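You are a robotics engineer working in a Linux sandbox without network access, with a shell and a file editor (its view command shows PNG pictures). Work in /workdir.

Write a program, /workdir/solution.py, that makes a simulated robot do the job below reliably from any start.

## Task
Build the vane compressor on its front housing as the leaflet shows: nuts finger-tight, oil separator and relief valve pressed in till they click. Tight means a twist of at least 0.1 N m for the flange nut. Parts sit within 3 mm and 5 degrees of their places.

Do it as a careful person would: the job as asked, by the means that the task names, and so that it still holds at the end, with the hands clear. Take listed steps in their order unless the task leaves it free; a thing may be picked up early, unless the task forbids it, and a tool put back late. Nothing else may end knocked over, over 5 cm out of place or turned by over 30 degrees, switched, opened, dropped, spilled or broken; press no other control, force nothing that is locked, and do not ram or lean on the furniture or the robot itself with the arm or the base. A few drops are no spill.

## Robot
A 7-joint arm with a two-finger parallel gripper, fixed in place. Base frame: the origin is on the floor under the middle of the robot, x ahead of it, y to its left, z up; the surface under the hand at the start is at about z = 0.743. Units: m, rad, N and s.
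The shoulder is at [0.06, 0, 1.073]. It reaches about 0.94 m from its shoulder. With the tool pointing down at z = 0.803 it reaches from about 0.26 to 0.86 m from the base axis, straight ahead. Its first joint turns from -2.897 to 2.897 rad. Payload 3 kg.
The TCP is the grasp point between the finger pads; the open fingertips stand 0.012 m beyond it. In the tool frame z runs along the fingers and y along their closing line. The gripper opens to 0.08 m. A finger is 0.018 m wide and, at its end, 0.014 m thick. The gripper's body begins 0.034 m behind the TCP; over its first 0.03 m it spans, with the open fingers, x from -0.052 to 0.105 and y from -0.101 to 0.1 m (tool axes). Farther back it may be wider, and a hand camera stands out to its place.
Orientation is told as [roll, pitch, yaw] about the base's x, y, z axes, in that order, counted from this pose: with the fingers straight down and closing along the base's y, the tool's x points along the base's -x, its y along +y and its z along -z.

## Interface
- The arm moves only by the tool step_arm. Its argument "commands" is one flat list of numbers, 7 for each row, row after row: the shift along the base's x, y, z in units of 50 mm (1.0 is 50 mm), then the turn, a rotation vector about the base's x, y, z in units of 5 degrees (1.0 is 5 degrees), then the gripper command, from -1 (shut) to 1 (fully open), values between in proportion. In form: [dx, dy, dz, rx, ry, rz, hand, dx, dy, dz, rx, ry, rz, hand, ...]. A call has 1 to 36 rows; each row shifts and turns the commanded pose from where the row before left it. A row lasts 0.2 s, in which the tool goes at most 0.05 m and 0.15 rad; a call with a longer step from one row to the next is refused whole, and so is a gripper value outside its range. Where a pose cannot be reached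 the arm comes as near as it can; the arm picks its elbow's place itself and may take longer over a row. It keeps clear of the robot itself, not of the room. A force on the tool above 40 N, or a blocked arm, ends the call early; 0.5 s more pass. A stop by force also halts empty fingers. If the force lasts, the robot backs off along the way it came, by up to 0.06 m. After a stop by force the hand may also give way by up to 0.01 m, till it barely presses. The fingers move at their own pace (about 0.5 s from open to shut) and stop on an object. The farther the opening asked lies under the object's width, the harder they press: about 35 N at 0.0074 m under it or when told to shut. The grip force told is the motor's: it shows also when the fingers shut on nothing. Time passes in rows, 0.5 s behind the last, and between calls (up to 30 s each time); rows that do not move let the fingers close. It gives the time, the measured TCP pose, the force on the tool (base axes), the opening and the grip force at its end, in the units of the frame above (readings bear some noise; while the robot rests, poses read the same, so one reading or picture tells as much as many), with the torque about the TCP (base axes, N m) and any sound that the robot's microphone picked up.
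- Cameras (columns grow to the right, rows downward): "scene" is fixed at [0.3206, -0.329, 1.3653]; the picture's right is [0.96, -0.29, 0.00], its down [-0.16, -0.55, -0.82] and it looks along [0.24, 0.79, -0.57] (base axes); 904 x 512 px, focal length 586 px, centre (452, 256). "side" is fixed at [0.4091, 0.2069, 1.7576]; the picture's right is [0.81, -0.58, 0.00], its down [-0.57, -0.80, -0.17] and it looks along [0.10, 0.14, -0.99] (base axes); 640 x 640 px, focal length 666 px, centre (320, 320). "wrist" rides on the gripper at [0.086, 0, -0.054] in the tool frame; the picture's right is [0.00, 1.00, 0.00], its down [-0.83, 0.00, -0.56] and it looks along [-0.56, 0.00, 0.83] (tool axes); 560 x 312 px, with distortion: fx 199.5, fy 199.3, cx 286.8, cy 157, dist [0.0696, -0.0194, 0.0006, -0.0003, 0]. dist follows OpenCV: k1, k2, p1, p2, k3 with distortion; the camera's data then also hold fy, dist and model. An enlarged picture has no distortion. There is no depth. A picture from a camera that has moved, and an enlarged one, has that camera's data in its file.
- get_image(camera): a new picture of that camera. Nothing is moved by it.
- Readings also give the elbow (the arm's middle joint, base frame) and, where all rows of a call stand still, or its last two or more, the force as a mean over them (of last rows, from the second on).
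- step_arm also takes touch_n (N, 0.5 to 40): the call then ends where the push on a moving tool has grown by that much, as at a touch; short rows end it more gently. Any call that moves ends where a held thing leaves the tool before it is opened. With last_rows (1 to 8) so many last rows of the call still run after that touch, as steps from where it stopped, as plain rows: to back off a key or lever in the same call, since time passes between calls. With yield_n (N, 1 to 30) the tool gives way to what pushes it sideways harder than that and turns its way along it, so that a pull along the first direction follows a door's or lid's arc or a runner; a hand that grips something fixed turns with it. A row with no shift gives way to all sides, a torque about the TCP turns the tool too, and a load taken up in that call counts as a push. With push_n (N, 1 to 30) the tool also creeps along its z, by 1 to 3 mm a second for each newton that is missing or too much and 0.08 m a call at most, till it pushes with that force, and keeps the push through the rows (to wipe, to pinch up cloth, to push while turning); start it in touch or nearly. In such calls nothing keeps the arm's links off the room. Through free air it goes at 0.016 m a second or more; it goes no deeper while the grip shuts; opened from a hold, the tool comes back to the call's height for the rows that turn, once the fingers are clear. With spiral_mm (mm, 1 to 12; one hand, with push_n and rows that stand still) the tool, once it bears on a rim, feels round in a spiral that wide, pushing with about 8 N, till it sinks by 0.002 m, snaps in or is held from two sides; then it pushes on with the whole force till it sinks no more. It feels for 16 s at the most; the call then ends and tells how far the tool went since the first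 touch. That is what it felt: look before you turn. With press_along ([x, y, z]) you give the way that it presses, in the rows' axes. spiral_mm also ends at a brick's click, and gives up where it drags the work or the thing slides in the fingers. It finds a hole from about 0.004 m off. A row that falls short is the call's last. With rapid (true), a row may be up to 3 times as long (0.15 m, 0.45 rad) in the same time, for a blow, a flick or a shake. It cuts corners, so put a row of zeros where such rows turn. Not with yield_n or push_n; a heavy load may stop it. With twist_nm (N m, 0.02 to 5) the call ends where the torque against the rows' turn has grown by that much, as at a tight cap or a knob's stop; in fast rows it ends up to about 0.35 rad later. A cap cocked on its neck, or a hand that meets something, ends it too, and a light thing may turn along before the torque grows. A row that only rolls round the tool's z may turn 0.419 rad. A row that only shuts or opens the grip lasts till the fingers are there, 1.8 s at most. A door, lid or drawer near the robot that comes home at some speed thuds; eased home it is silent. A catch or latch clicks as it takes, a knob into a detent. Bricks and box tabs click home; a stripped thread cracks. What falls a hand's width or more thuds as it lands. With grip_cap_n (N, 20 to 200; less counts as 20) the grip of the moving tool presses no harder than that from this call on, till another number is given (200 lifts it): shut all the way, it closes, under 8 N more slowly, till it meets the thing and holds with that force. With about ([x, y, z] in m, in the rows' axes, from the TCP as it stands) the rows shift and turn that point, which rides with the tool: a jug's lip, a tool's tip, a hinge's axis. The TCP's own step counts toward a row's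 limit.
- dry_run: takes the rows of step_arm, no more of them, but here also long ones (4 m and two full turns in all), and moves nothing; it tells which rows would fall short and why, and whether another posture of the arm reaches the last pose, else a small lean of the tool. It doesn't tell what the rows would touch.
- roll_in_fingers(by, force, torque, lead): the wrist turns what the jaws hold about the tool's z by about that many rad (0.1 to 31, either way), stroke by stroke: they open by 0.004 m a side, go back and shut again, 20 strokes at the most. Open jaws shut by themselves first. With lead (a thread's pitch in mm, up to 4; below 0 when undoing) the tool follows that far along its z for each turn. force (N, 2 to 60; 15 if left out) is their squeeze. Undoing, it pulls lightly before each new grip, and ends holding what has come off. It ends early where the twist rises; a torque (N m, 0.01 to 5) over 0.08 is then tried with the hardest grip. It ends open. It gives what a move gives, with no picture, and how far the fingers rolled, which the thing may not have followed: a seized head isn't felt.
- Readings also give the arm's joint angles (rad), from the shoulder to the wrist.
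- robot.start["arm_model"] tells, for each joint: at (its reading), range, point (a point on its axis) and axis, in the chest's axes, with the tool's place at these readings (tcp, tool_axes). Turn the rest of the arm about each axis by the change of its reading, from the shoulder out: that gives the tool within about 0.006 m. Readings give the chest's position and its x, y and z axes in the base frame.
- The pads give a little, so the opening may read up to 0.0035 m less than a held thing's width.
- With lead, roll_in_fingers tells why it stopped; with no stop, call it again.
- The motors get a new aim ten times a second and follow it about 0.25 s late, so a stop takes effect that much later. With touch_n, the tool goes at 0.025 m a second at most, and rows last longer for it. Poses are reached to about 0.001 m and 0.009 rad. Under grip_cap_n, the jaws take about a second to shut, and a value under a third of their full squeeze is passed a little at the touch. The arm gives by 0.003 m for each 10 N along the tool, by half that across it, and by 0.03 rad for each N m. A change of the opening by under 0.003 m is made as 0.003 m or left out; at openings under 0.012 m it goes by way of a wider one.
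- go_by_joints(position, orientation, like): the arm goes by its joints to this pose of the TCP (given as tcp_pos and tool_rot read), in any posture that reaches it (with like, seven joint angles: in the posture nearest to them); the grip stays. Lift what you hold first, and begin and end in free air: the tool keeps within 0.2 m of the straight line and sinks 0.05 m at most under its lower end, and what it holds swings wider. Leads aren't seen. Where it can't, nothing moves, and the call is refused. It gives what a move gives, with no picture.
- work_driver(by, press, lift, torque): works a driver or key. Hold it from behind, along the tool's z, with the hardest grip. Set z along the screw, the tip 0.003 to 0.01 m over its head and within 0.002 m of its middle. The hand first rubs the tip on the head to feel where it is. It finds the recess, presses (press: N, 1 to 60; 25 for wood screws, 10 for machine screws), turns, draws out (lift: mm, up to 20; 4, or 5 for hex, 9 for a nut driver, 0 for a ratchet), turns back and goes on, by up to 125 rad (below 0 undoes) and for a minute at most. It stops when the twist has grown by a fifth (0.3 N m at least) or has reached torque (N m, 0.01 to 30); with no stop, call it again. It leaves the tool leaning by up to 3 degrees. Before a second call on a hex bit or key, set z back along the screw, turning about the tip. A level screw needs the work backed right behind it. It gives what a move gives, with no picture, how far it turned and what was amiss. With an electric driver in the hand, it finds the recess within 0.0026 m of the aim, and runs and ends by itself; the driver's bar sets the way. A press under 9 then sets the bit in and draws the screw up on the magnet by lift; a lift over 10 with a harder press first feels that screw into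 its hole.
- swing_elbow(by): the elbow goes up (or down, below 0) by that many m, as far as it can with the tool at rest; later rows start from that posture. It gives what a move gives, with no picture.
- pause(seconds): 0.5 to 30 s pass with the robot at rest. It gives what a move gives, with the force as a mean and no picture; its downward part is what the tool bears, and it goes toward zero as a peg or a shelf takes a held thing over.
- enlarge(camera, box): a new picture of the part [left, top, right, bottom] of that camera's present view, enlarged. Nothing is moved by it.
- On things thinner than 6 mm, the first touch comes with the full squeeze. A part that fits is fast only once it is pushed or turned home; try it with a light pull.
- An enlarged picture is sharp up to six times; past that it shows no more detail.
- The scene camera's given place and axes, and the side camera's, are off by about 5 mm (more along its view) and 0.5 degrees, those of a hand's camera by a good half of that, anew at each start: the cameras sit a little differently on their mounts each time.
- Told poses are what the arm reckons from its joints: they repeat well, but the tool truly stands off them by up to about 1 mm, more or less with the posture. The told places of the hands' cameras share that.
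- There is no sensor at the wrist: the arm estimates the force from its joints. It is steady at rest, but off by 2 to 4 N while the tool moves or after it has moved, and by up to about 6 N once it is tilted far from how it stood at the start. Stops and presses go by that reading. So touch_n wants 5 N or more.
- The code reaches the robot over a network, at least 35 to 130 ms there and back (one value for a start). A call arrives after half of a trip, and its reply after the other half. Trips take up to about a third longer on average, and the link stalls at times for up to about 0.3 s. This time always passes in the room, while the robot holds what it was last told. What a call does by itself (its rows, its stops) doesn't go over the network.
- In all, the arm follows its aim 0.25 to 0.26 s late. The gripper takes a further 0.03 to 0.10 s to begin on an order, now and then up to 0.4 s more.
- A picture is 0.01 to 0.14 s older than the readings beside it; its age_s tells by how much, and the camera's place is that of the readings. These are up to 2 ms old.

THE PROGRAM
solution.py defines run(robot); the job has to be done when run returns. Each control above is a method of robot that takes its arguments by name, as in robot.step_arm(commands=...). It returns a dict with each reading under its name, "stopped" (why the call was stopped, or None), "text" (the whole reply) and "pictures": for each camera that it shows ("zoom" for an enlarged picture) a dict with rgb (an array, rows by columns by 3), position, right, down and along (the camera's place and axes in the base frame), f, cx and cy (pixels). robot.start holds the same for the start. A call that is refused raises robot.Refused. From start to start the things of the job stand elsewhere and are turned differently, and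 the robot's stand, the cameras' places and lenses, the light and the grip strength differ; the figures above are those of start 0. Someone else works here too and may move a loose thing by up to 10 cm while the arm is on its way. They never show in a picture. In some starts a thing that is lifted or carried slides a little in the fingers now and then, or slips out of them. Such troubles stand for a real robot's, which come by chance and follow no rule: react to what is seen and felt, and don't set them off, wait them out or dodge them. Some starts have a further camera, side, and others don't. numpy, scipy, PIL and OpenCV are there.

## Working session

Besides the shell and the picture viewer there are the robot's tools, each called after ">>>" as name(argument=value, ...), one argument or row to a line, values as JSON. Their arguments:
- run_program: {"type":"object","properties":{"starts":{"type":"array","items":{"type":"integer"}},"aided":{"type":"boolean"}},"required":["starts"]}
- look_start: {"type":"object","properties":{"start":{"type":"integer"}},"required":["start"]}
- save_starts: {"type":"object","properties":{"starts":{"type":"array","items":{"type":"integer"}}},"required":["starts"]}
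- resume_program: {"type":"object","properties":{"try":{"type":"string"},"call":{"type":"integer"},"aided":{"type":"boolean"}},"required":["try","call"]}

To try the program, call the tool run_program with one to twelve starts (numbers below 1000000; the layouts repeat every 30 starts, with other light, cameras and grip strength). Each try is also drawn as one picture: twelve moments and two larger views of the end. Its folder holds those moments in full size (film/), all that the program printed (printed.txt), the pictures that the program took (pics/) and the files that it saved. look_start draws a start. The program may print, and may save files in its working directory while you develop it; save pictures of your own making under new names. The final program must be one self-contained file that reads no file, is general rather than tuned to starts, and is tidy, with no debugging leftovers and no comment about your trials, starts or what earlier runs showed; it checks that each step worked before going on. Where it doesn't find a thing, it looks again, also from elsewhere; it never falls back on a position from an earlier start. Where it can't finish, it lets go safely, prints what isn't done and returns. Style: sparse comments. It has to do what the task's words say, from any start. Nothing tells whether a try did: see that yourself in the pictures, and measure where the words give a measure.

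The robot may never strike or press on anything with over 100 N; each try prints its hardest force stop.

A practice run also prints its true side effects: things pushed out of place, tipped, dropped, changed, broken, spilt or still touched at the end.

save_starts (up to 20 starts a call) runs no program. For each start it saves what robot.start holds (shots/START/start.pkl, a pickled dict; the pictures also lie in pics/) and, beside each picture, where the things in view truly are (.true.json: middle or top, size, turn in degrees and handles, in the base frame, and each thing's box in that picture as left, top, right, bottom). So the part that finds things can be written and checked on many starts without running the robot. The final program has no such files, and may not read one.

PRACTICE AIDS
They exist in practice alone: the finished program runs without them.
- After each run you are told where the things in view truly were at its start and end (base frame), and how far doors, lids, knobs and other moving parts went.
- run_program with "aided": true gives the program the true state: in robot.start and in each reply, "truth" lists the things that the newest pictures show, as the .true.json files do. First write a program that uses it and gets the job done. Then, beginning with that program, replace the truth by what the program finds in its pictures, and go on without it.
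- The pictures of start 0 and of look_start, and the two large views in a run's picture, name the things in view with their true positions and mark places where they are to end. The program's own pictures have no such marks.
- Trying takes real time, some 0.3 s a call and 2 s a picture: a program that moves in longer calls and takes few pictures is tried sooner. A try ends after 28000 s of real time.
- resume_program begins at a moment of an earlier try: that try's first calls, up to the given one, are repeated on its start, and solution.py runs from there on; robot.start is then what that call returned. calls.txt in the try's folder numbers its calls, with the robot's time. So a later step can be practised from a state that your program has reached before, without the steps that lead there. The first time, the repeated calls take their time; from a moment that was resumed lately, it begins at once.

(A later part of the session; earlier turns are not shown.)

```bash
cd /workdir && cat src/f_survey.py
```

```text
# ---------------------------------------------------------------- survey

SCATTERED = {PLATE: 1, CYLINDER: 1, ROTOR: 1, BEARING: 2, NUT: 4, SLEEVE: 2}
SWEEP = [(x, y) for k, x in enumerate((-300, -110, 80, 270, 450)) for y in (-240, -80, 70)[::1 if k % 2 else -1]]
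CLUTTER_HEIGHT = 105
ON_SIDE, ON_HEAD = turn(EY * 90 * DEG), turn(EY * np.pi)
# Ways in which a part can lie, each with the number of headings that look alike.
FALLEN = {
    BEARING: [(ON_SIDE, 2)],
    SLEEVE: [(ON_SIDE, 2)],
    VANE: [(turn(EX * 90 * DEG), 2), (ON_SIDE, 2)],
    NUT: [(turn(EY * 93.5 * DEG) @ spin(k * 20 * DEG), 1) for k in range(3)] + [(ON_HEAD, 6)],
    VALVE: [(ON_SIDE, 1), (ON_HEAD, 6)],
    SEPARATOR: [(ON_SIDE, 1), (ON_HEAD, 0)],
    ROTOR: [(ON_SIDE @ spin(k * 24 * DEG), 1) for k in range(3)]}


def resting_stances(shape, height):
    return [stance for pose, fold in [(np.eye(4), shape.fold)] + FALLEN.get(shape, [])
            for stance in headings(shape, shift(z=height - shape.lowest(pose)) @ pose, fold)]


class Survey:
    """Finds things with the cameras and enters them in the bench."""

    def __init__(self, arm, bench):
        self.arm, self.bench = arm, bench
        self.housing = self.tray = self.leaflet = None
        self.views = []

    def on_table(self, x, y):
        return apply(self.housing.pose, [x, y, -FACE_HEIGHT])

    def stand_over(self, point, distance, swerve=0.0, skip=()):
        yaw = heading(self.housing.pose[:3, 1]) + swerve
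        for tool in itertools.islice(self.bench.viewpoints(point, distance, yaw, skip), 4):
            try:
                self.arm.travel(tool, 80)
                return True
            except Setback:
                continue
        return False

    def watch(self, point, radius, skip=(), distance=150):
        """Pictures of a point from ever other sides, beginning where the arm is if that shows it well."""
        sides = []
        for swerve in (None, 0, 1.6, -1.6, 3.1):
            if swerve is not None:
                side = heading(self.housing.pose[:3, 1]) + swerve
                if any(abs(wrap(side - s)) < 0.8 for s in sides) or not self.stand_over(point, distance, swerve, skip):
                    continue
            camera = self.arm.pose @ WRIST_CAMERA
            ray = point - camera[:3, 3]
            if swerve is not None or (0.6 < norm(ray) / distance < 1.4 and unit(ray)[2] < -0.6
                                      and unit(ray) @ camera[:3, 2] > 0.88 and self.bench.in_sight(point, self.arm.pose, skip)):
                sides.append(heading(-self.arm.pose[:3, 0]))
                yield self.arm.look(point, radius)

    def overviews(self):
        """Pictures of the fixed cameras, the later ones with the arm out of their way."""
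        pictures = self.arm.robot.start['pictures']
        for rise in (0, 60, 60):
            if rise:
                self.arm.move(shift(z=rise) @ spin(0.4) @ self.arm.aim)
            for name in ('scene', 'side'):
                if name in pictures:
                    picture = self.arm.robot.get_image(camera=name)['pictures'][name] if rise else pictures[name]
                    yield View(picture, Camera(picture))

    def take_stock(self):
        for scene in self.overviews():
            stances = upright(HOUSING, self.bench.table + FACE_HEIGHT)
            score, seen = best_of(detect(HOUSING, scene, stances, SHOULDER, 900, LEVEL))
            note('housing', round(score, 2), seen is not None and desc(seen))  #DBG
            if score > 0.4 and self.calibrate(seen):
                break
        else:
            raise Setback('the front housing is not in sight')
        scene.told = shift(*self.housing.pose[:3, 3] - seen[:3, 3]) @ scene.told
        refine(HOUSING, self.housing.pose, [scene], FIXED, spread=3, camera=scene.camera)
        candidates, close, sure = [], [], []
        for point, view in self.sweep(0):
            close.append(view)
            self.views += [view, self.arm.look(point, 900)]
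            for shape in [s for s in SCATTERED if s not in sure]:
                found = detect(shape, view, upright(shape, self.bench.table), point, 150)
                candidates += [(shape, pose) for score, pose in found if score > 0.35]
                if SCATTERED[shape] == 1 and best_of(found)[0] > 0.72:
                    sure.append(shape)
        self.bench.things = [self.housing]
        self.enter_fixtures(scene)
        self.enter_parts(candidates, close)
        self.enter_clutter()
        self.views = []

    def calibrate(self, pose):
        """Measures the housing from all round and by touch, and with it the wrist camera's mount."""
        arm, bench = self.arm, self.bench
        bench.things = []
        self.housing = bench.add(HOUSING, pose, False)
        bench.add(LEAFLET, pose @ shift(0, 140, -FACE_HEIGHT), False)
        bench.table = pose[2, 3] - FACE_HEIGHT
        views = []
        for swerve, lean, distance in [(0, (0, 0), 200), (-95, (0, 0), 150), (-45, (0, -0.35), 150), (0, (0.4, 0), 160),
                                       (45, (0, 0.35), 150), (175, (0, 0), 150), (100, (0, 0), 150), (20, (0, 0), 320)]:
            target = apply(WRIST_CAMERA, distance * unit(np.array([0, -0.1, 1])))
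            middle = apply(pose, 20 * EZ)
            for outward in (0, 0.1, 0.2, 0.3, 0.45):
                tool = tool_pose(middle, heading(pose[:3, 1]) + swerve * DEG, pose[:3, :2] @ np.add(lean, [outward, 0]))
                tool = tool @ shift(*-target)
                while min(s.lowest(p) for s, p in fingers(tool, 80) + [(HAND, tool)]) < bench.table + 135:
                    tool = tool @ shift(*-5 * unit(target - WRIST_CAMERA[:3, 3]))
                if strain(tool) < 0.9 and bench.hand_room(tool, 80) > 9:
                    try:
                        arm.travel(tool, 80)
                    except Setback:
                        continue
                    views.append(arm.look(middle, 70))
                    break
            if len(views) == 1:
                stances = [shift(z=pose[2, 3] + z) @ spin(heading(pose[:3, 0]) + a + half)
                           for z, a, half in lattice(np.arange(-10, 11, 5), [-0.05, 0, 0.05], [0, np.pi])]
                score, pose = best_of(detect(HOUSING, views[0], stances, pose[:3, 3], 45, LEVEL))
                note('housing close', round(score, 2))  #DBG
                if score < 0.4:
                    return False
                self.housing.pose, bench.table = pose, pose[2, 3] - FACE_HEIGHT
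        for spread in (4, 2, 1):
            pose = refine(HOUSING, pose, views, LEVEL, spread=spread, camera=arm.camera)
        note('calibrated', desc(pose), arm.camera.mount[:3, 3], between(np.eye(4), arm.camera.mount) * 100, np.array([match(HOUSING, pose, [v]) for v in views]))  #DBG
        if match(HOUSING, pose, views) < 0.45:
            return False
        self.housing.pose = pose
        arm.travel(tool_pose(apply(pose, (FINGERTIP + 30) * EZ), heading(pose[:3, 1])), 0)
        views.append(arm.look(apply(pose, 10 * EZ), 60))
        arm.nudge(-24 * EZ)
        if arm.nudge(-12 * EZ, 1.2, touch_n=6):
            pose = placed(pose, [*pose[:2, 3], arm.pose[2, 3] - FINGERTIP])
        for spread in (2, 1, 0.6):
            pose = refine(HOUSING, pose, views, spread=spread, camera=arm.camera)
        note('touched', desc(pose), arm.camera.mount[:3, 3], between(np.eye(4), arm.camera.mount) * 100, np.array([match(HOUSING, pose, [v]) for v in views]))  #DBG
        note('   per view', np.array([(refine(HOUSING, pose, [v], LEVEL, spread=.7) - pose)[:3, 3] for v in views]).ravel().round(1))  #DBG
        self.housing.pose, bench.table = pose, pose[2, 3] - FACE_HEIGHT
        return True

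    def sweep(self, swerve, offset=(0, 0)):
        for spot in SWEEP:
            point = self.on_table(*np.add(spot, offset))
            if self.stand_over(point, 290, swerve, self.bench.things):
                yield point, self.arm.look(point, 110)

    def enter_fixtures(self, scene):
        housing, table = self.housing.pose, self.bench.table
        facing = [shift(z=table) @ spin(heading(housing[:3, 0]) + a * DEG) for a in range(-12, 13, 2)]
        footprint = lattice(np.arange(-200, 201, 10), [12], [0])
        self.leaflet = self.enter_fixture(LEAFLET, scene, facing, self.on_table(0, 230), 250, footprint)
        footprint = lattice(*[np.arange(-65, 66, 13)] * 2, [0])
        self.tray = self.enter_fixture(TRAY, scene, upright(TRAY, table), housing[:3, 3], 450, footprint)
        for shape, places in RACKED.items():
            for place in places:
                self.bench.add(shape, self.tray.pose @ shift(*place))

    def enter_fixture(self, shape, scene, stances, around, reach, footprint):
        screens, scored = self.bench.others(), []
        for view in [scene] + self.views[1::2]:
            for _, pose in detect(shape, view, stances, around, reach, keep=6)[:3]:
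                for spread in (10, 3):
                    pose = refine(shape, pose, self.views, screens=screens, spread=spread)
                covered = 1 - bare_share(apply(pose, footprint), self.views).mean()
                scored.append((match(shape, pose, self.views, screens) * covered ** 2, pose))
            score, pose = best_of(scored)
            note(shape.name, [round(float(s), 2) for s, _ in scored], pose is not None and desc(inv(self.housing.pose) @ pose))  #DBG
            if score > 0.35:
                return self.bench.add(shape, pose, False)
        raise Setback(f'the {shape.name} is not in sight')

    def is_free(self, shape, pose, skip=()):
        middle = apply(pose, shape.middle)
        across, behind, _ = apply(inv(self.leaflet.pose), middle)
        return ((abs(across) > LEAFLET.high[0] or behind < 0)
                and self.bench.room(shape, shift(z=3) @ pose, [*skip, self.leaflet]) > -0.7
                and all(norm(t.centre - middle) > 10 for t in self.bench.things if t not in skip))

    def enter_parts(self, candidates, views):
        """Enters the best-confirmed of the (shape, pose) candidates, large parts first."""
        for large in (True, False):
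            scored, screens = [], self.bench.others()
            for shape, pose in candidates:
                if (shape.size > 60) == large and self.is_free(shape, pose):
                    showing = [v for v in views if v.shows(v.project(apply(pose, shape.middle)), 10)]
                    fits = [(refine(shape, pose, [v], screens=screens), [v], screens) for v in showing]
                    sight = np.array([evidence(shape, *fit)[2] for fit in fits])
                    score = sight @ [match(shape, *fit) for fit in fits] / max(sight.sum(), 0.6)
                    scored.append((score, shape, refine(shape, pose, showing, screens=screens)))
            for score, shape, pose in sorted(scored, key=lambda c: -c[0]):
                if score > 0.3 and self.is_free(shape, pose): note('   ', shape.name, round(score, 2), desc(inv(self.housing.pose) @ pose), len(self.bench.loose(shape)) < SCATTERED[shape])  #DBG
                if score > 0.4 and len(self.bench.loose(shape)) < SCATTERED[shape] and self.is_free(shape, pose):
                    self.bench.add(shape, pose)

    def enter_clutter(self):
        """Takes whatever else covers the table for as tall as a bottle."""
        ground = apply(self.housing.pose, lattice(np.arange(-500, 560, 7), np.arange(-400, 180, 7), [6 - FACE_HEIGHT]))
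        feet = ground[bare_share(ground, self.views) < 0.3]
        feet = feet[bare_share(feet, self.views, self.bench.others()) < 0.3]
        self.bench.clutter = (feet[:, None] + np.linspace(0, CLUTTER_HEIGHT - 6, 6)[:, None] * EZ).reshape(-1, 3)
        for thing in self.bench.things:
            self.bench.explain_clutter(thing)

    def supports(self):
        """Tops on which a fallen part can lie, as (height, middle, radius)."""
        housing = self.housing.pose[:3, 3]
        fitted = [t.shape for t in self.bench.things if not t.loose]
        deck = housing[2] + 40 * (CYLINDER in fitted) + 14 * (PLATE in fitted)
        return [(self.bench.table, housing, 2000), (self.bench.table + TRAY_TOP, self.tray.centre, 125),
                (self.bench.table + 10, housing, 95), (deck, housing, 52)]

    def displaceable(self, shape):
        """Loose things that a falling part of this shape may have knocked away."""
        return [t for t in self.bench.things if t.loose and t.shape.size < 60 < shape.size]

    def suspects(self, shape, view, point, reach):
        """Scored poses in which a lost part may lie; those on the bare table count more."""
        screens, found = self.bench.others(*self.displaceable(shape)), []
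        for height, middle, radius in self.supports():
            if norm((middle - point)[:2]) < radius + reach:
                area = (point, reach) if reach < radius else (middle, radius)
                fits = detect(shape, view, resting_stances(shape, height), *area, screens=screens, keep=12,
                              allowed=lambda pose: self.is_borne(shape, pose) and self.is_plausible(shape, pose, [view]))
                found += [(score * (1 if height == self.bench.table else 0.7), pose) for score, pose in fits]
        for place in RACKED.get(shape, []):
            pose = refine(shape, self.tray.pose @ shift(*place), [view], RESTING / 100, screens=screens)
            found.append((match(shape, pose, [view], screens), pose))
        return [(score, pose) for score, pose in found if self.is_plausible(shape, pose, [view])]

    def is_borne(self, shape, pose):
        under = np.append(apply(pose, shape.middle)[:2], shape.lowest(pose) - 1.5) + np.outer([-5, 5], pose[:3, 2] * [1, 1, 0])
        return under[0, 2] < self.bench.table or any(
            other.nearest(apply(inv(where), under), 1) < 0 for other, where in self.bench.others())

    def is_plausible(self, shape, pose, views):
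        """Whether a part in this pose touches something, cuts into nothing and is in sight."""
        skip = self.displaceable(shape)
        return (self.is_free(shape, shift(z=2) @ pose, skip) and self.bench.room(shape, pose) < 4
                and evidence(shape, pose, views, self.bench.others(*skip))[2] > 0.5)

    def fit_closely(self, suspect, views):
        """Scores a suspect and corrects its pose; it lies askew only on another thing and if that fits much better."""
        shape, skip = suspect.shape, [suspect] + self.displaceable(suspect.shape)
        screens = self.bench.others(*skip)
        fits = [(0, match(shape, suspect.pose, views, screens), suspect.pose)]
        stances = resting_stances(shape, shape.lowest(suspect.pose))
        starts = [suspect.pose] + [p for _, p in detect(shape, views[-1], stances, suspect.centre, 10, screens=screens)[:2]]
        for start, spread, askew in itertools.product(starts, (1, 3), (False, True)):
            rolls = shape is not VANE and abs(start[2, 2]) < 0.2
            slack = LOOSE if askew else RESTING + [0, 0, 0.07, rolls, 0, 0]
            pose = refine(shape, start, views, slack, spin(heading(start[:3, 2])), screens, spread)
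            propped = not askew or min(spacing(shape, pose, *other) for other in screens) < 2
            if propped and self.is_free(shape, shift(z=-1) @ pose, skip):
                score = match(shape, pose, views, screens)
                floor = max(shape.lowest(pose if askew else start), self.bench.table)
                fits.append((score * (0.75 if askew else 1), score, shift(z=floor - shape.lowest(pose)) @ pose))
        _, score, suspect.pose = best_of(fits)
        note('  confirm', shape.name, np.array([score]), desc(inv(self.housing.pose) @ suspect.pose)); show(views[-1], [(shape, suspect.pose)], screens, f'confirm {score:.2f}')  #DBG
        return score

    def confirm(self, shape, pose):
        """Looks closely at a suspected part from two sides; its pose, or None."""
        suspect, views, score = Thing(shape, pose), [], 0
        self.bench.things.append(suspect)
        for view in itertools.islice(self.watch(suspect.centre, shape.radius + 12, [suspect], 130 + shape.size), 2):
            views.append(view)
            score = self.fit_closely(suspect, views)
            if score < 0.35:
                break
        self.bench.things.remove(suspect)
        return suspect.pose if score > 0.46 else None

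    def search(self, shape, rounds):
        """Enters the first suspect that a close look confirms."""
        refuted = []
        for suspects in rounds:
            known = len(refuted)
            note('  suspects', [(round(float(s), 2), desc(inv(self.housing.pose) @ p)) for s, p in sorted(suspects, key=lambda c: -c[0])[:4]])  #DBG
            for score, pose in sorted(suspects, key=lambda c: -c[0]):
                middle = apply(pose, shape.middle)
                fresh = all(norm(middle - spot) > 15 or score > earlier + 0.08 for earlier, spot in refuted)
                if fresh and score > 0.28 and len(refuted) < known + 2:
                    pose = self.confirm(shape, pose)
                    if pose is not None:
                        return self.bench.add(shape, pose)
                    refuted.append((score, middle))
        return None

    def search_near(self, shape, point):
        point, views = np.array([*point[:2], self.bench.table]), []

        def rounds():
            for view in itertools.islice(self.watch(point, 120, self.bench.things, 270), 3):
                show(view, [], self.bench.others(), 'search')  #DBG
                views.append(view)
                yield self.suspects(shape, view, point, 220)

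        part = self.search(shape, rounds())
        if part or shape.paint == STEEL:
            return part
        spots = point + lattice(*[np.arange(-120, 121, 3)] * 2, np.arange(2, 135, 3))
        found = detect_askew(shape, views, spots, self.bench.others())
        return self.search(shape, [[(score, pose) for score, pose in found if self.is_plausible(shape, pose, views)]])

    def search_everywhere(self, shape):
        looks = itertools.chain(self.sweep(0), self.sweep(1.6, (-95, -70)), self.sweep(-1.2, (-95, 60)))
        return self.search(shape, (self.suspects(shape, view, point, 160) for point, view in looks))
```

```bash
cd /workdir && cat src/g_plan.py
```

```text
# ---------------------------------------------------------------- grasps

PAD_HALF = 8.8
LEAST_OPENING = 12.5
MOST_LEAN = 48 * DEG
STEEP = (0, 10, 20, 30, 45)
ANY_PITCH = STEEP + (55, 65, 90, 135, 155, 180)
Grasp = namedtuple('Grasp', 'cost pose width')
Plan = namedtuple('Plan', 'cost part grasp tool opening seat release')


def pinches(width, span, floors, at=np.eye(4), breadth=0.0, overhangs=(), pitches=ANY_PITCH, cost=0.0):
    """Grasps that close along y on a strip that runs along z.

    floors: how near the pads come to the part's far end; overhangs: how far they reach past the strip's middle.
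    """
    strip = lattice(np.linspace(-0.4, 0.4, 3) * breadth, [0], np.arange(*span, 0.5))
    for pitch in sorted({sign * p * DEG for p in pitches for sign in (1, -1)}):
        extent = PAD_HALF * (abs(np.cos(pitch)) + abs(np.sin(pitch)))
        offsets = [0] + [sign * (extent - o) for o in overhangs for sign in (1, -1) if o < extent]
        for offset, floor in itertools.product(offsets, floors):
            height = floor + extent if abs(pitch) < 2 else span[1] - floor - extent
            pad = shift(offset, 0, height) @ turn(EY * pitch) @ DOWN
            contact = (abs(apply(inv(pad), strip)) < PAD_HALF).all(1).sum() / 6
            if contact > 2:
                weakness = (0.07 * max(12 - contact, 0) + 2 / contact + 0.04 * abs(offset)
                            + 0.03 * max(floor - max(span[1] - 21, floors[0]), 0))
                yield Grasp(cost + abs(pitch) + weakness, at @ pad @ shift(z=PAD_HALF - FINGERTIP), width)


@cache
def grasps(shape):
    walls = [(16.8, spin(a) @ shift(y=41.5) @ spin(b)) for a in (np.pi / 2, -np.pi / 2) for b in (0, np.pi)]
    walls += [(22.8, spin(a) @ shift(y=38.5) @ spin(b)) for a in (0, np.pi) for b in (0, np.pi)]
    families = {
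        BEARING: [pinches(24, (1, 14.6), (1.5, 4.5), overhangs=(10,))],
        CYLINDER: [pinches(width, (0, 40), (21, 26), at, pitches=STEEP, cost=width / 60) for width, at in walls],
        ROTOR: [pinches(16, (78, 102), (81, 85), spin(k * 14.4 * DEG), pitches=STEEP + (65, 90)) for k in range(5)]
        + [pinches(54.5, (38, 77), (47,), spin(k * 14.4 * DEG), pitches=(65, 90, 115), cost=1) for k in range(5)],
        VANE: [pinches(4, (1, 38.5), (12, 18, 27), breadth=14, overhangs=(6.5, 5)),
               pinches(16, (1, 38.5), (12, 18), spin(np.pi / 2), 2.2, (1.5,), cost=0.5)],
        SLEEVE: [pinches(13, (1, 38.4), (12, 18, 24), overhangs=(5.3,))],
        PLATE: [pinches(36, (14, 25.5), (15.5,), spin(k * 15 * DEG), pitches=STEEP) for k in range(24)],
        NUT: [pinches(13.5, (2.5, 18), (1.5, 7), breadth=7, overhangs=(5.8,)),
              pinches(17, (0, 2.5), (-5,), pitches=(135, 155, 180))],
        VALVE: [pinches(14, (18, 36.5), (12, 23, 28), spin(k * 15 * DEG), overhangs=(5.8,)) for k in range(4)],
        SEPARATOR: [pinches(22, (8, 41.5), (14, 23, 28), overhangs=(9.5,))]}[shape]
    if shape.size < 60:
        _, half, length = shape.high
        across_ends = shift(0, -half, length / 2) @ turn(-EX * np.pi / 2)
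        families.append(pinches(length, (0, 2 * half), (half / 4,), across_ends, 10, (4,), STEEP, cost=1))
    return sorted(itertools.chain(*families), key=lambda g: g.cost)


def rolled_level(shape, pose):
    """The pose of a part on its side, rolled so that its y is level if it is round or rolls as the fingers close."""
    rolls = (shape.fold == 0 or shape is NUT) and abs(pose[2, 2]) < 0.98
    return pose @ spin(np.arctan2(pose[2, 1], pose[2, 0])) if rolls else pose


class Seat:
    """Where a part goes, in its host's frame.

    mouth: the height over the seat at which the part begins to enter; depths: how far it is led in before
    it is let go, the deepest first; guide: the thing by which the camera finds the seat.
    """

    def __init__(self, shape, host, local, mouth, depths, guide=None):
        self.shape, self.host, self.local = shape, host, local
        self.mouth, self.depths, self.guide = mouth, depths, guide or host

    @property
    def pose(self):
        return self.host.pose @ self.local

    def depth(self, pose):
        return self.mouth + (apply(self.pose, self.shape.middle) - apply(pose, self.shape.middle))[2]

    def placements(self, grasp):
        """(cost, pose) pairs in which the part can be let go."""
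        poses = [self.pose @ twin for twin in self.shape.twins()]
        if self.shape is NUT:
            square = tilt(grasp @ DOWN) < 4 * DEG and norm(grasp[:2, 3]) < 2.2 and np.cos(6 * heading(grasp[:3, 0])) > 0
            poses = [pose for pose in poses if square and posture(pose @ grasp)[2] > 0]
        return [(0.01 * (self.depths[0] - depth), shift(z=self.mouth - depth) @ pose)
                for depth in self.depths for pose in poses]


class Spot:
    """A free place on the table, where a part is set down to be taken anew."""
    depths, guide = (-2,), None

    def __init__(self, shape, point):
        self.shape, self.point = shape, point

    def depth(self, pose):
        return self.point[2] - self.shape.lowest(pose)

    def placements(self, grasp):
        rocks = {BEARING: (0, 12, 24), NUT: (0, 10, 20), VANE: (), VALVE: (), SEPARATOR: ()}.get(self.shape, (0,))
        stances = [(angle * DEG, spin(k * 15 * DEG) @ turn(grasp[:3, 1] * sign * angle * DEG))
                   for angle in rocks for sign in (1, -1) for k in range(24)]
        if self.shape in FALLEN:
            hinge = EX if abs(grasp[2, 1]) > 0.9 else grasp[:3, 1]
            for angle, sign, way in lattice((90, 115) if self.shape is NUT else (90,), (1, -1), (90, -90)):
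                lying = turn(hinge * sign * angle * DEG)
                stances.append((2 + angle * DEG, spin(heading(self.point) + way * DEG - heading(lying[:3, 2])) @ lying))
        poses = [(cost, shift(*self.point - apply(s, self.shape.middle) * [1, 1, 0] - EZ * self.shape.lowest(s)) @ s)
                 for cost, s in stances]
        return [(cost + drop, shift(z=drop) @ pose) for cost, pose in poses for drop in (0, 4, 12)]


class Planner:
    def __init__(self, arm, bench):
        self.arm, self.bench = arm, bench

    def crowding(self, tool, gap, part, path=(np.eye(4),)):
        """The cost of what stands close to the hand along a path; infinite if the hand has no room."""
        costs = []
        for step in path:
            rooms = []
            for rise, least in ((0, 0.2), (3, 1.2), (9, 1.2), (25, 1.2)):
                rooms.append(self.bench.hand_room(shift(z=rise) @ step @ tool, gap, [part]))
                if rooms[-1] < least or strain(step @ tool) > 1:
                    return np.inf
            clutter = self.bench.clutter_room(step @ tool, gap)
            costs.append(0.6 * ramp(rooms[1], 3.5, 1.2) + 0.4 * ramp(rooms[2], 9, 2)
                         + 1.5 * ramp(clutter, 25, 5) + 4 * (clutter < 3))
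        return max(costs)

    def easiest(self, options, gaps, part, budget=np.inf, path=(np.eye(4),)):
        """Of (cost, tool) options and (cost, gap) openings the best that the arm can take, as (cost, tool, gap)."""
        ranked, now = [], sum(posture(self.arm.aim)[1:])
        for cost, tool in options:
            if -tool[2, 2] > np.cos(MOST_LEAN) and abs(tool[2, 1]) < 0.55 and strain(tool) < 0.98:
                lean, azimuth, twist = posture(tool)
                effort = max(strain(tool), strain(shift(z=50) @ tool))
                ranked.append((cost + 0.5 * norm(lean) + 1.2 * effort ** 2 + abs(tool[2, 1])
                               + 0.04 * abs(azimuth + twist - now) + 0.01 * (twist - MID_TWIST) ** 2, tool))
        best = budget, None, None
        for cost, tool in sorted(ranked, key=lambda r: r[0]):
            if cost > best[0] - 0.05 or self.bench.room(HAND, tool, [part]) < 1:
                continue
            for extra, gap in gaps:
                if cost + extra < best[0]:
                    total = cost + extra + self.crowding(tool, gap, part, path)
                    if total < best[0] and not self.arm.fails_at(tool):
                        best = total, tool, gap
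        return best

    def release_pose(self, part, grasp, width, seat, budget=np.inf):
        options = [(cost, pose @ grasp) for cost, pose in seat.placements(grasp)]
        gaps = [(0, max(width + 7, LEAST_OPENING)), (0.15, max(width + 4, LEAST_OPENING))]
        return self.easiest(options, gaps, part, budget)

    def choose(self, part, seat):
        shape, pose, best = part.shape, rolled_level(part.shape, part.pose), None
        for grasp in grasps(shape):
            if best and grasp.cost > (best.cost + best.grasp.cost) / 2:
                break
            if not any(-(p @ grasp.pose)[2, 2] > np.cos(MOST_LEAN) for _, p in seat.placements(grasp.pose)):
                continue
            gaps = [(0, grasp.width + 14), (0.15, grasp.width + 8), (0.6, grasp.width + 4.5)]
            options = [(0, pose @ twin @ grasp.pose) for twin in shape.twins()]
            budget = (best.cost if best else np.inf) - grasp.cost
            taking, tool, gap = self.easiest(options, gaps, part, budget)
            bodies = [(HAND, grasp.pose)] + fingers(grasp.pose, grasp.width + 2.5)
            if tool is None or any(spacing(*body, shape, np.eye(4)) < 0 for body in bodies):
                continue
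            giving, release, _ = self.release_pose(part, grasp.pose, grasp.width, seat, budget - taking)
            if release is not None:
                best = Plan(grasp.cost + taking + giving, part, grasp, tool, gap, seat, release)
        return best

    def plan(self, part, seat):
        """How to take a part so that it can be brought to the seat; None if there is no way."""
        for _ in range(15):
            plan = self.choose(part, seat)
            if not plan or self.arm.reaches(plan.tool) and self.arm.reaches(plan.release):
                return plan
        return None

    def can_take(self, part, way):
        """Whether the part can slide this way, and the hand has room to take it there."""
        shape, steps = part.shape, np.linspace(0, 1, int(norm(way) / 10) + 2)
        rooms = [self.bench.room(shape, shift(*way * share + 3 * EZ) @ part.pose, [part]) for share in steps]
        if min(rooms) < min(rooms[0], 2) - 0.2:
            return False
        poses = [shift(*way) @ rolled_level(shape, part.pose) @ twin for twin in shape.twins()]
        return any(self.easiest([(0, pose @ grasp.pose) for pose in poses], [(0, grasp.width + 14)], part)[1] is not None
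                   for grasp in grasps(shape))

    def drag(self, part, way):
        """How to draw a part along with a fingertip on its top, as tool pose and opening; None if there is no room."""
        path = [shift(*way * share) for share in np.linspace(0, 1, int(norm(way) / 12) + 2)]
        top = np.append(part.centre[:2], apply(part.pose, part.shape.feelers)[:, 2].max())
        facing = spin(heading(top - SHOULDER))
        leans = apply(facing, lattice((0, 0.15, -0.15), -np.r_[0, 0.1, 0.16:0.55:0.03, 0.6:0.85:0.07], [0]))
        plans = []
        for gap in (0, 80):
            options = []
            for yaw, lean, side in itertools.product(np.arange(36) * 10 * DEG, leans, (1, -1)):
                tool = tool_pose(np.zeros(3), yaw, lean)
                tips = apply(tool, lattice([-PAD_HALF, PAD_HALF], side * (gap / 2 + np.array([0, 14])), [FINGERTIP]))
                contact = np.average(tips, axis=0, weights=np.exp((tips[:, 2].min() - tips[:, 2]) / 3))
                if side * tool[2, 1] < 0.03:
                    options.append((0, shift(*top - [*contact[:2], tips[:, 2].min()]) @ tool))
            plans.append(self.easiest(options, [(0, gap)], part, path=path))
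        return next(((tool, gap) for _, tool, gap in sorted(plans, key=lambda p: p[0])
                     if tool is not None and self.arm.reaches(tool)), None)
```

```bash
cd /workdir && cat src/h_job.py
```

```text
# ---------------------------------------------------------------- job

# Each step: part, host, place in the host's frame, mouth, depths and guide (see Seat).
STEPS = (
    [(BEARING, HOUSING, shift(z=-15.5), 15.5, (2.5, 1.7), HOUSING),
     (CYLINDER, HOUSING, shift(), STUD_TOP, (STUD_TOP, 45), HOUSING),
     (ROTOR, HOUSING, shift(z=-38), 40, (40, 30), CYLINDER)]
    + [(VANE, ROTOR, spin(k * SLOT_PITCH) @ shift(18, 8, 38), 39.5, (24, 15, 7), ROTOR) for k in range(2, 7)]
    + [(SLEEVE, CYLINDER, shift(*p), 40, (22, 15, 9), CYLINDER) for p in SLEEVE_HOLES]
    + [(PLATE, HOUSING, shift(z=40), 26, (26, 18), CYLINDER),
       (BEARING, PLATE, shift(z=10), 15.5, (2.5, 1.7), PLATE)]
    + [(NUT, HOUSING, shift(*STUDS[k][:2], 54), STUD_TOP - 54, (1.5, -1.5), PLATE) for k in (0, 2, 1, 3)]
    + [(VALVE, PLATE, shift(*VALVE_PORT, 6), 8, (8, 2.2), PLATE),
       (SEPARATOR, PLATE, shift(*SEPARATOR_PORT, 6), 8, (8, 4), PLATE)])
SNAP_FITS = (VALVE, SEPARATOR)
ATTEMPTS = 14
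HOVER = 12
FLUSH = 1.8
PRESS_FORCE = 31
FREE_THREAD = 36.3
SHAFT_GRIP = FINGERTIP + 88
NUT_GRIP = FINGERTIP + 13.3
STROKE, STROKE_END = 240 * DEG, -1.75


class Builder:
    def __init__(self, robot):
        self.bench = Bench()
        self.arm = Arm(robot, self.bench)
        self.survey = Survey(self.arm, self.bench)
        self.planner = Planner(self.arm, self.bench)
        self.done = 0
        self.width = 0.0
        self.last_seen = {}

    def build(self):
        self.survey.take_stock()
        checkpoint(self)  #DBG
        fitted = {HOUSING: self.survey.housing}
        fitted.update({t.shape: t for t in self.bench.things if not t.loose})  #DBG
        seated = {step[0]: [] for step in STEPS}
        for shape, host, local, mouth, depths, guide in STEPS[self.done:]:
            note('=====', shape.name, self.done, self.arm.reading['t'])  #DBG
            seat = Seat(shape, fitted[host], local, mouth, depths, fitted[guide])
            fitted[shape] = self.install(seat)
            seated[shape].append((seat, fitted[shape]))
            if shape is VANE:
                self.index_rotor(fitted[ROTOR], [vane for _, vane in seated[VANE]])
            if shape is NUT and len(seated[NUT]) == len(STUDS):
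                # Each nut slackens the earlier ones a little, so all get a second turn.
                for seat, nut in seated[NUT]:
                    nut.slack = True
                    self.install(seat, nut)
            self.done += 1
            after_step(self)  #DBG

    def install(self, seat, part=None):
        arm, target = self.arm, seat
        for _ in range(ATTEMPTS):
            try:
                if not part:
                    target = target if arm.held else self.fetch(seat)
                    part = self.deliver(target, seat)
                if part and self.finish(part, seat):
                    part.loose = False
                    return part
                if part and part.loose:
                    part = None
            except Slipped as trouble:
                print(trouble)
                lost, part = arm.held or part, None
                where = apply(arm.load_pose, lost.shape.middle) if arm.held else lost.centre
                if arm.held and norm((where - seat.pose[:3, 3])[:2]) < 6:
                    part, lost.pose = lost, seat.pose
                else:
                    self.miss(lost, where)
                arm.held = None
            except Setback as trouble:
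                print(trouble)
        raise Unfinished(f'the {seat.shape.name} could not be fitted')

    def miss(self, part, where):
        self.bench.things.remove(part)
        self.last_seen[part.shape] = where

    def handiest(self, spots, part):
        """Spots for a part, those with room round them and within easy reach first."""
        obstacles = np.vstack([self.bench.clutter] + [apply(pose, shape.feelers) for shape, pose in self.bench.others(part)])
        crowded = np.maximum(110 - cKDTree(obstacles[:, :2]).query(spots[:, :2])[0], 0)
        remote = abs(norm(spots[:, :2], axis=1) - 520)
        return spots[np.argsort(0.1 * crowded ** 2 + 2 * remote + 0.3 * norm(spots - part.centre, axis=1))]

    def rests(self, part):
        """Places where a part can be set down to be taken anew."""
        tray = self.survey.tray
        for place in RACKED[VANE] if part.shape is VANE else ():
            if all(norm((t.centre - apply(tray.pose, place))[:2]) > 10 for t in self.bench.things if t is not part):
                yield Seat(VANE, tray, shift(*place), TRAY_TOP - place[2], (11, 7))
        spots = lattice(np.arange(-250, 301, 25), np.arange(-270, -89, 20), [-FACE_HEIGHT])
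        yield Spot(part.shape, self.handiest(apply(self.survey.housing.pose, spots), part)[0])

    def ways_out(self, part):
        """Shifts that bring a part to where it can be taken, the shortest first."""
        for length in (25, 45, 70, 100, 135):
            goals = self.handiest(part.centre + [polar(length, k * 15 * DEG) for k in range(24)], part)
            yield from (way for way in goals - part.centre if self.planner.can_take(part, way))

    def drag_out(self, part):
        """Draws a part out of a tight or far corner with a fingertip; False if there is no room for that."""
        arm = self.arm
        for way in itertools.islice(self.ways_out(part), 6):
            for stroke in (way, way / 2, way / 4):
                plan = self.planner.drag(part, stroke) if norm(stroke) > 10 else None
                if plan:
                    tool, gap = plan
                    note('drag', stroke @ self.survey.housing.pose[:3, :3], gap, desc(inv(self.survey.housing.pose) @ tool @ DOWN), round(strain(tool), 2))  #DBG
                    arm.travel(shift(z=25) @ tool, gap)
                    self.miss(part, part.centre + stroke)
                    arm.move(shift(z=-6) @ tool, 2.5, touch_n=7)
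                    arm.move(shift(z=arm.pose[2, 3] - tool[2, 3] - 2.5) @ tool)
                    note('  on top', (arm.pose - tool)[:3, 3], arm.force)  #DBG
                    arm.nudge(stroke, 4, touch_n=18)
                    note('  dragged', (arm.pose - tool)[:3, 3], arm.force, arm.reading['stopped'])  #DBG
                    arm.nudge(30 * EZ, 8)
                    return True
        return False

    def choose_plan(self, seat):
        """The easiest way to fill a seat: straight from where a part lies, else by way of a rest."""
        parts = sorted(self.bench.loose(seat.shape), key=lambda p: p.setbacks)
        parts = [p for p in parts if norm((p.centre - seat.pose[:3, 3])[:2]) < 12] or parts
        if seat.shape is BEARING:
            # One behind the housing goes first, before the compressor grows in front of it.
            parts = [min(parts, key=lambda p: (p.setbacks // 4, norm(p.centre - self.survey.on_table(0, 110))))]
        ways = itertools.chain(((0, part, seat) for part in parts),
                               ((3, part, rest) for part in parts for rest in self.rests(part)))
        cheapest, best = np.inf, None
        for detour, part, place in ways:
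            extra = detour + part.setbacks
            plan = self.planner.plan(part, place) if extra + 1.7 < cheapest else None
            if plan and plan.cost + extra < cheapest:
                cheapest, best = plan.cost + extra, plan
        if not best:
            parts[0].setbacks += 4
            if not self.drag_out(parts[0]) and len(self.bench.loose(seat.shape)) == 1:
                self.miss(parts[0], parts[0].centre)
            raise Setback(f'the {seat.shape.name} lay where the fingers cannot take it')
        return best

    def fetch(self, seat):
        """Takes up a part for the seat; returns the place to which this grasp can bring it."""
        arm, shape = self.arm, seat.shape
        if shape in self.last_seen and self.survey.search_near(shape, self.last_seen[shape]):
            del self.last_seen[shape]
        if not self.bench.loose(shape) and not self.survey.search_everywhere(shape):
            raise Unfinished(f'no {shape.name} is in sight')
        plan = self.choose_plan(seat)
        part = plan.part
        part.setbacks += 1
        note('plan', round(plan.cost, 2), type(plan.seat).__name__, plan.seat is seat, 'part', desc(inv(self.survey.housing.pose) @ part.pose), 'grasp', desc(plan.grasp.pose @ DOWN), plan.opening, 'lean', round(tilt(plan.tool @ DOWN) / DEG), 'strain', round(strain(plan.tool), 2))  #DBG
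        local = inv(part.pose) @ plan.tool
        top = apply(part.pose, shape.feelers)[:, 2].max()
        arm.travel(shift(z=top + 12 - FINGER.lowest(plan.tool)) @ plan.tool, plan.opening)
        self.recheck(part)
        tool = part.pose @ local
        if norm(between(plan.tool, tool)) > 0.25 or self.planner.crowding(tool, plan.opening, part) == np.inf:
            raise Setback(f'the {shape.name} has moved')
        if arm.follow(glide(arm.aim, placed(tool, [*tool[:2, 3], arm.aim[2, 3]]), 10)) or arm.move(tool, 5, touch_n=9):
            if arm.pose[2, 3] > tool[2, 3] + 2:
                raise Setback(f'the fingers met something above the {shape.name}')
        else:
            arm.settle(tool, tolerance=0.8, tries=2)
        arm.grip(0)
        note('  gripped', round(arm.gap, 1), arm.reading['grasp_force'], arm.force)  #DBG
        if abs(arm.gap + 1 - plan.grasp.width) > 2:
            if part.setbacks > 1 and arm.gap < 2:
                self.miss(part, part.centre)
            arm.grip(plan.opening)
            raise Setback(f'the grip on the {shape.name} failed')
        error = inv(tool) @ arm.pose
        arm.grasp = plan.grasp.pose @ shift(error[0, 3], 0, error[2, 3]) @ turn(EY * error[0, 2])
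        arm.held, arm.held_gap, arm.clicks, self.width = part, arm.gap, 0, plan.grasp.width
        arm.nudge(20 * EZ, 8)
        return plan.seat

    def recheck(self, part):
        """Measures a part afresh just before it is taken."""
        shape, screens = part.shape, self.bench.others(part)
        view = self.arm.look(part.centre, shape.radius + 8)
        sight = spin(heading(part.centre - view.eye))
        poses = [refine(shape, part.pose, [view], slack, sight, screens) for slack in (RESTING, SIDEWAYS)]
        stances = headings(shape, placed(part.pose, EZ * part.pose[2, 3]), shape.fold if tilt(part.pose) < 0.05 else 1)
        fits = [(match(shape, p, [view], screens), p) for p in poses]
        fits += detect(shape, view, stances, part.centre, 10, screens=screens)
        score, pose = max(fits, key=lambda f: f[0] - 0.03 * norm(apply(f[1], shape.middle) - part.centre))
        pose = nearest_twin(shape, pose, part.pose)
        note('  recheck', round(score, 2), (pose - part.pose)[:3, 3], round(between(part.pose, pose)[2] / DEG, 1)); show(view, [(shape, pose)], screens, f'recheck {score:.2f}')  #DBG
        if score < 0.4:
            self.miss(part, part.centre)
            raise Setback(f'the {shape.name} is no longer where it was')
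        part.pose = pose

    def deliver(self, target, seat):
        """Brings the held part to the target, or else to a rest; returns it if it is now on its seat."""
        arm, part = self.arm, self.arm.held
        for place in itertools.chain([target], self.rests(part)):
            for attempt in range(3):
                goal, opening = self.line_up(place)
                if goal is None:
                    break
                if self.lead_in(place, goal, attempt):
                    if place is seat:
                        self.fasten(part, seat)
                    self.let_go(opening)
                    if isinstance(place, Spot):
                        self.miss(part, place.point)
                    elif place is not seat:
                        part.pose = place.pose
                    return part if place is seat else None
        raise Setback(f'the {part.shape.name} cannot be set down')

    def line_up(self, place):
        """Holds the part over a place and measures both; returns where to let it go and the opening for that."""
        arm, part = self.arm, self.arm.held
        drift, measured = np.zeros(3), False
        for _ in range(4):
            _, tool, opening = self.planner.release_pose(part, arm.grasp, self.width, place)
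            if tool is None:
                break
            goal = tool @ inv(arm.grasp)
            over = shift(z=place.depth(goal) + HOVER) @ tool
            if measured and norm(over[:3, 3] - arm.aim[:3, 3]) < 6 and norm(between(over, arm.aim)) < 0.07:
                return shift(*drift) @ goal, opening
            arm.travel(over)
            view = arm.look(apply(arm.load_pose, part.shape.middle) - 15 * EZ, max(part.shape.radius + 15, 45))
            if part.shape is not VANE:
                self.measure_grasp(view)
            measured = True
            if place.guide:
                drift = self.drift(place.guide, view, arm.load_pose, part)
            show(view, [(part.shape, arm.load_pose)] + ([(place.guide.shape, shift(*drift) @ place.guide.pose)] if place.guide else []), self.bench.others(part, place.guide), 'hover')  #DBG
        return None, None

    def measure_grasp(self, view):
        """Finds how the part sits in the fingers: as it was taken or slid down, else also shifted and turned."""
        arm, shape, pose = self.arm, self.arm.held.shape, self.arm.load_pose
        screens = self.bench.others(arm.held)
        frame = spin(heading(arm.pose[:3, 1]) - np.pi / 2)
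        large = shape.size > 60
        sliding = np.array([1e-3, 1, 5, 1e-5, 1e-5, 0.2 if large else 1e-5])
        free = sliding + [3, 0, 0, 0.1 * large, 0.2, 0]

        def fit(starts, slack):
            fits = [refine(shape, p, [view], slack, frame, screens) for p in starts]
            return best_of((match(shape, p, [view], screens), p) for p in fits)

        score, seen = fit([shift(z=-z) @ pose for z in (0, 3.5, 7, 10.5)], sliding)
        note('  in hand', round(score, 2), (apply(seen, shape.middle) - apply(pose, shape.middle)) @ frame[:3, :3])  #DBG
        for swings in ([0], np.arange(-45, 46, 7.5) * DEG):
            other, turned = fit([about(apply(arm.pose, 5 * EZ), frame[:3, 1] * a) @ seen for a in swings], free)
            clear = other > score + 0.1 and (score < 0.45 or norm(between(seen, turned)) > 4 * DEG)
            if clear or large and len(swings) == 1:
                score, seen = other, turned
            if score > 0.45:
                break
        d = (apply(seen, shape.middle) - apply(pose, shape.middle)) @ frame[:3, :3]  #DBG
        if score < 0.5 or norm(d) > 1.2 or norm(between(pose, seen)) > 1.5 * DEG: note('  grasp now', f'{score:.2f}({d[0]:.1f},{d[1]:.1f},{d[2]:.1f}){norm(between(pose, seen)) / DEG:.1f}deg')  #DBG
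        if score > 0.3:
            arm.grasp = inv(seen) @ arm.pose

    def drift(self, guide, view, pose, part):
        """How far the guide seems shifted in this view, with the part at this pose in front of it."""
        screens = self.bench.others(guide, part) + [(part.shape, pose)]
        seen = refine(guide.shape, guide.pose, [view], screens=screens, spread=1.5)
        if guide.shape is ROTOR and match(ROTOR, seen, [view], screens) < 0.6:
            fits = [refine(ROTOR, guide.pose @ spin(a * DEG), [view], screens=screens) for a in range(-32, 33, 8)]
            seen = best_of((match(ROTOR, p, [view], screens), p) for p in fits)[1]
        drift = seen[:3, 3] - guide.pose[:3, 3]
        note('  drift', guide.shape.name, np.array(evidence(guide.shape, seen, [view], screens)), drift, round(between(guide.pose, seen)[2] / DEG, 1), 'yaw', round(heading(-self.arm.pose[:3, 0]) / DEG))  #DBG
        if norm(drift) > 3.5 or match(guide.shape, seen, [view], screens) < 0.3:
            return np.zeros(3)
        if guide.shape is ROTOR:
            guide.pose = placed(seen, guide.pose[:3, 3])
        return drift

    def lead_in(self, place, goal, attempt):
        """Lowers the part by feel; True once it is far enough in to be let go."""
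        arm, shape = self.arm, self.arm.held.shape
        depth, tool = place.depth(goal), goal @ arm.grasp
        foot = apply(inv(tool), apply(goal, shape.middle) - EZ * shape.middle[2])
        arm.settle(shift(z=depth + 3) @ tool, foot)
        heights = np.r_[np.arange(depth + 2, depth - 6, -1.2), np.arange(depth - 6, 0, -3)]
        arm.follow([shift(z=h) @ tool for h in (*heights[heights > 0], 0, -0.7)], touch_n=8)
        note('  led in', round(place.depth(arm.load_pose), 1), 'of', round(depth, 1), bool(arm.reading['stopped']), arm.force, (apply(arm.pose, foot) - apply(tool, foot))[:2])  #DBG
        enough = min(place.depths[-1], depth) - 1
        if place.depth(arm.load_pose) < enough and place.guide:
            arm.press(9)
            note('  eased in', round(place.depth(arm.load_pose), 1))  #DBG
        if place.depth(arm.load_pose) < enough and attempt and place.guide:
            arm.feel_in()
            note('  felt in', round(place.depth(arm.load_pose), 1), (apply(arm.pose, foot) - apply(tool, foot)) @ tool[:3, :3])  #DBG
        return place.depth(arm.load_pose) > enough

    def fasten(self, part, seat):
        arm = self.arm
        if part.shape in SNAP_FITS:
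            arm.press(22)
        elif part.shape is NUT:
            self.run_down(part, seat, FREE_THREAD)

    def let_go(self, opening):
        arm = self.arm
        if arm.held:
            arm.held.pose, arm.held = arm.load_pose, None
        for _ in range(3):
            with suppress(Blocked):
                arm.grip(opening)
                arm.nudge(30 * EZ, 10)
                return

    def index_rotor(self, rotor, vanes):
        """Turns the rotor on by one slot.

        The oval's narrow side pushes the newest vane right in, and the next slot comes clear of the studs.
        """
        arm, axis = self.arm, rotor.pose[:3, 3]
        goal = heading(self.survey.housing.pose[:3, 0]) - len(vanes) * SLOT_PITCH
        for _ in range(4):
            angle = wrap(heading(rotor.pose[:3, 0]) - goal)
            if abs(angle) < 3 * DEG:
                return
            _, azimuth, twist = posture(arm.aim)
            tool = tool_pose(axis + SHAFT_GRIP * EZ, azimuth + np.clip(twist, 0, 2.5))
            with suppress(Setback):
                arm.travel(shift(z=24) @ tool, 28)
                arm.move(tool, 5, touch_n=9)
                arm.grip(0)
                if abs(arm.gap - 15.5) < 1.5:
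                    with suppress(Blocked):
                        arm.roll(angle, 0)
                    note('  indexed', round(angle / DEG), arm.gap, arm.force, arm.reading['moment'], arm.reading['stopped'])  #DBG
                    for thing in (rotor, *vanes):
                        thing.pose = about(axis, between(tool, arm.pose) * EZ) @ thing.pose
            self.let_go(28)
        raise Unfinished('the rotor does not turn')

    def run_down(self, nut, seat, free_turn):
        """Turns the gripped nut, at last in short steps, till it resists so that its corners pry the jaws apart.

        That takes the full squeeze times the width of a flat, over 0.2 N m.
        """
        arm = self.arm
        flats = min(arm.gap, 12.5)
        for _ in range(60):
            room = posture(arm.aim)[2] - STROKE_END
            if room < 0.25:
                arm.roll(-STROKE, 20)
                room += STROKE
                if abs(arm.aim[2, 3] - seat.pose[2, 3] - NUT_GRIP) > 0.3:
                    arm.move(placed(arm.aim, [*arm.aim[:2, 3], seat.pose[2, 3] + NUT_GRIP]), 3)
            angle = np.clip(free_turn, 0.25, room)
            free_turn -= angle
            arm.roll(angle, 0)
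            if free_turn < 0 or abs(arm.gap - flats) > 0.7: note('  turned', round(free_turn, 1), round(arm.gap, 1), arm.force, arm.reading['moment'][2], round(arm.pose[2, 3] - seat.pose[2, 3] - FINGERTIP, 1))  #DBG
            if abs(arm.gap - flats) > 0.7:
                nut.slack = arm.gap < flats
                return

    def tighten(self, nut, seat, height):
        arm = self.arm
        point = [*nut.pose[:2, 3], seat.pose[2, 3] + NUT_GRIP]
        tools = [tool_pose(point, heading(nut.pose[:3, 0]) + k * 60 * DEG) for k in range(6)]
        tool = min(tools, key=lambda t: abs(posture(t)[2] - 0.3))
        arm.travel(shift(z=height + 12) @ tool, 20)
        arm.move(tool, 5, touch_n=8)
        arm.grip(0)
        self.run_down(nut, seat, (height - 1) * FREE_THREAD / seat.mouth)
        arm.grip(20)
        arm.nudge(30 * EZ, 10)

    def finish(self, part, seat):
        """Sees the part home on its seat; False if it will not go."""
        # A black vane in its black slot is easier to feel than to see.
        height = FLUSH if part.shape is VANE else self.gauge(part, seat)
        for _ in range(3):
            if height < FLUSH and not part.slack:
                break
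            if part.shape is NUT:
                self.tighten(part, seat, height)
                height = self.gauge(part, seat)
            else:
                height = self.press_home(part, seat)
                part.slack = part.shape in SNAP_FITS and not self.arm.clicks and height > 0.7
                self.gauge(part, seat, height)
        return height < FLUSH and not part.slack

    def gauge(self, part, seat, felt=None):
        """Looks for the part on its seat; returns how far it stands proud."""
        shape, screens = part.shape, self.bench.others(part)
        top = apply(seat.pose, EZ * shape.high[2])
        for view in itertools.islice(self.survey.watch(top, max(shape.radius, 45), [part]), 3):
            drift = self.drift(seat.guide, view, seat.pose, part)
            home = shift(*drift) @ seat.pose
            starts = [home @ spin(a) for a in np.arange(0, 1.2, 0.2)] if shape.fold > 2 else [home]
            fits = [refine(shape, p, [view], screens=screens, spread=1) for p in starts]
            score, pose = best_of((match(shape, p, [view], screens) * (norm((p - home)[:2, 3]) < 2.6), p) for p in fits)
            note('  gauge', np.array(evidence(shape, pose, [view], screens)), desc(inv(home) @ pose))  #DBG
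            rising = np.array([1e-3, 1e-3, 5, 1e-5, 1e-5, 1])
            fits = [refine(shape, shift(z=h) @ placed(pose, home[:3, 3]), [view], rising, screens=screens)
                    for h in (np.arange(2.5, seat.mouth + 2, 3) if felt is None else [felt]) if score < 0.6 and h > FLUSH]
            fits = [refine(shape, p, [view], screens=screens, spread=0.5) for p in fits if p[2, 3] > home[2, 3] + FLUSH]
            note('     raised', [(round(float(p[2, 3] - home[2, 3]), 1), round(float(match(shape, p, [view], screens)), 2)) for p in fits])  #DBG
            score, pose = best_of([(score, pose)] + [(match(shape, p, [view], screens) - 0.05, p) for p in fits])
            show(view, [(shape, pose)], screens, f'gauge {score:.2f} {pose[2, 3] - home[2, 3]:.1f}')  #DBG
            note('  gauged', round(score, 2), round(pose[2, 3] - home[2, 3], 1) + 0)  #DBG
            if score > (0.25 if shape is SLEEVE else 0.35):
                part.pose = nearest_twin(shape, shift(*-drift) @ pose, seat.pose)
                return pose[2, 3] - home[2, 3]
        raise Slipped(f'the {shape.name} is not on its seat')

    def press_home(self, part, seat):
        """Presses on the part with the fingertips; returns how far it still stands proud."""
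        arm, shape = self.arm, part.shape
        gap = 16 if shape in (BEARING, PLATE) else 0
        spots = {CYLINDER: [(42, 0), (-42, 0)], VANE: [(3, 0), (3, 3)]}.get(shape, [(0, 0)])
        tools = [(0, tool_pose(apply(seat.pose, [*spot, shape.high[2] + FINGERTIP + 1]), yaw))
                 for spot in spots for yaw in heading(seat.pose[:3, 0]) + np.arange(24) * 15 * DEG]
        tool = self.planner.easiest(tools, [(0, gap)], part)[1]
        if tool is None:
            raise Setback(f'the fingers cannot get at the top of the {shape.name}')
        arm.travel(shift(z=seat.mouth - seat.depth(part.pose) + 6) @ tool, gap)
        arm.move(tool, 5, touch_n=7)
        height = arm.pose[2, 3] - tool[2, 3] + 1
        if shape is BEARING or shape in SNAP_FITS:
            height = arm.press(PRESS_FORCE)[2, 3] - tool[2, 3] + 1
        elif height > FLUSH:
            height = arm.press(12)[2, 3] - tool[2, 3] + 1
        note('  pressed to', round(height, 1))  #DBG
        arm.nudge(25 * EZ, 10)
        return height

    def withdraw(self):
        """Sets down what the hand still holds and takes the hand clear."""
        arm = self.arm
        if arm.held:
            spot = list(self.rests(arm.held))[-1].point
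            with suppress(Setback):
                arm.travel(placed(arm.aim, spot + 150 * EZ))
                arm.nudge(-150 * EZ, 4, touch_n=7)
            arm.held = None
            arm.grip(self.width + 10)
        arm.move(placed(arm.aim, [*arm.aim[:2, 3], max(arm.aim[2, 3], self.bench.table + 240)]), 20)
        arm.travel(tool_pose(polar(420, heading(arm.aim[:3, 3])) + EZ * (self.bench.table + 340), heading(arm.aim[:3, 3])), 80)


def run(robot):
    builder = Builder(robot)
    try:
        builder.build()
    except (Setback, Unfinished, robot.Refused) as trouble:
        print(f'Stopped: {trouble}')
    with suppress(Setback, robot.Refused):
        builder.withdraw()
    left = [step[0].name for step in STEPS[builder.done:]]
    print('Not fitted: ' + ', '.join(left) if left else 'The compressor is built.')
```

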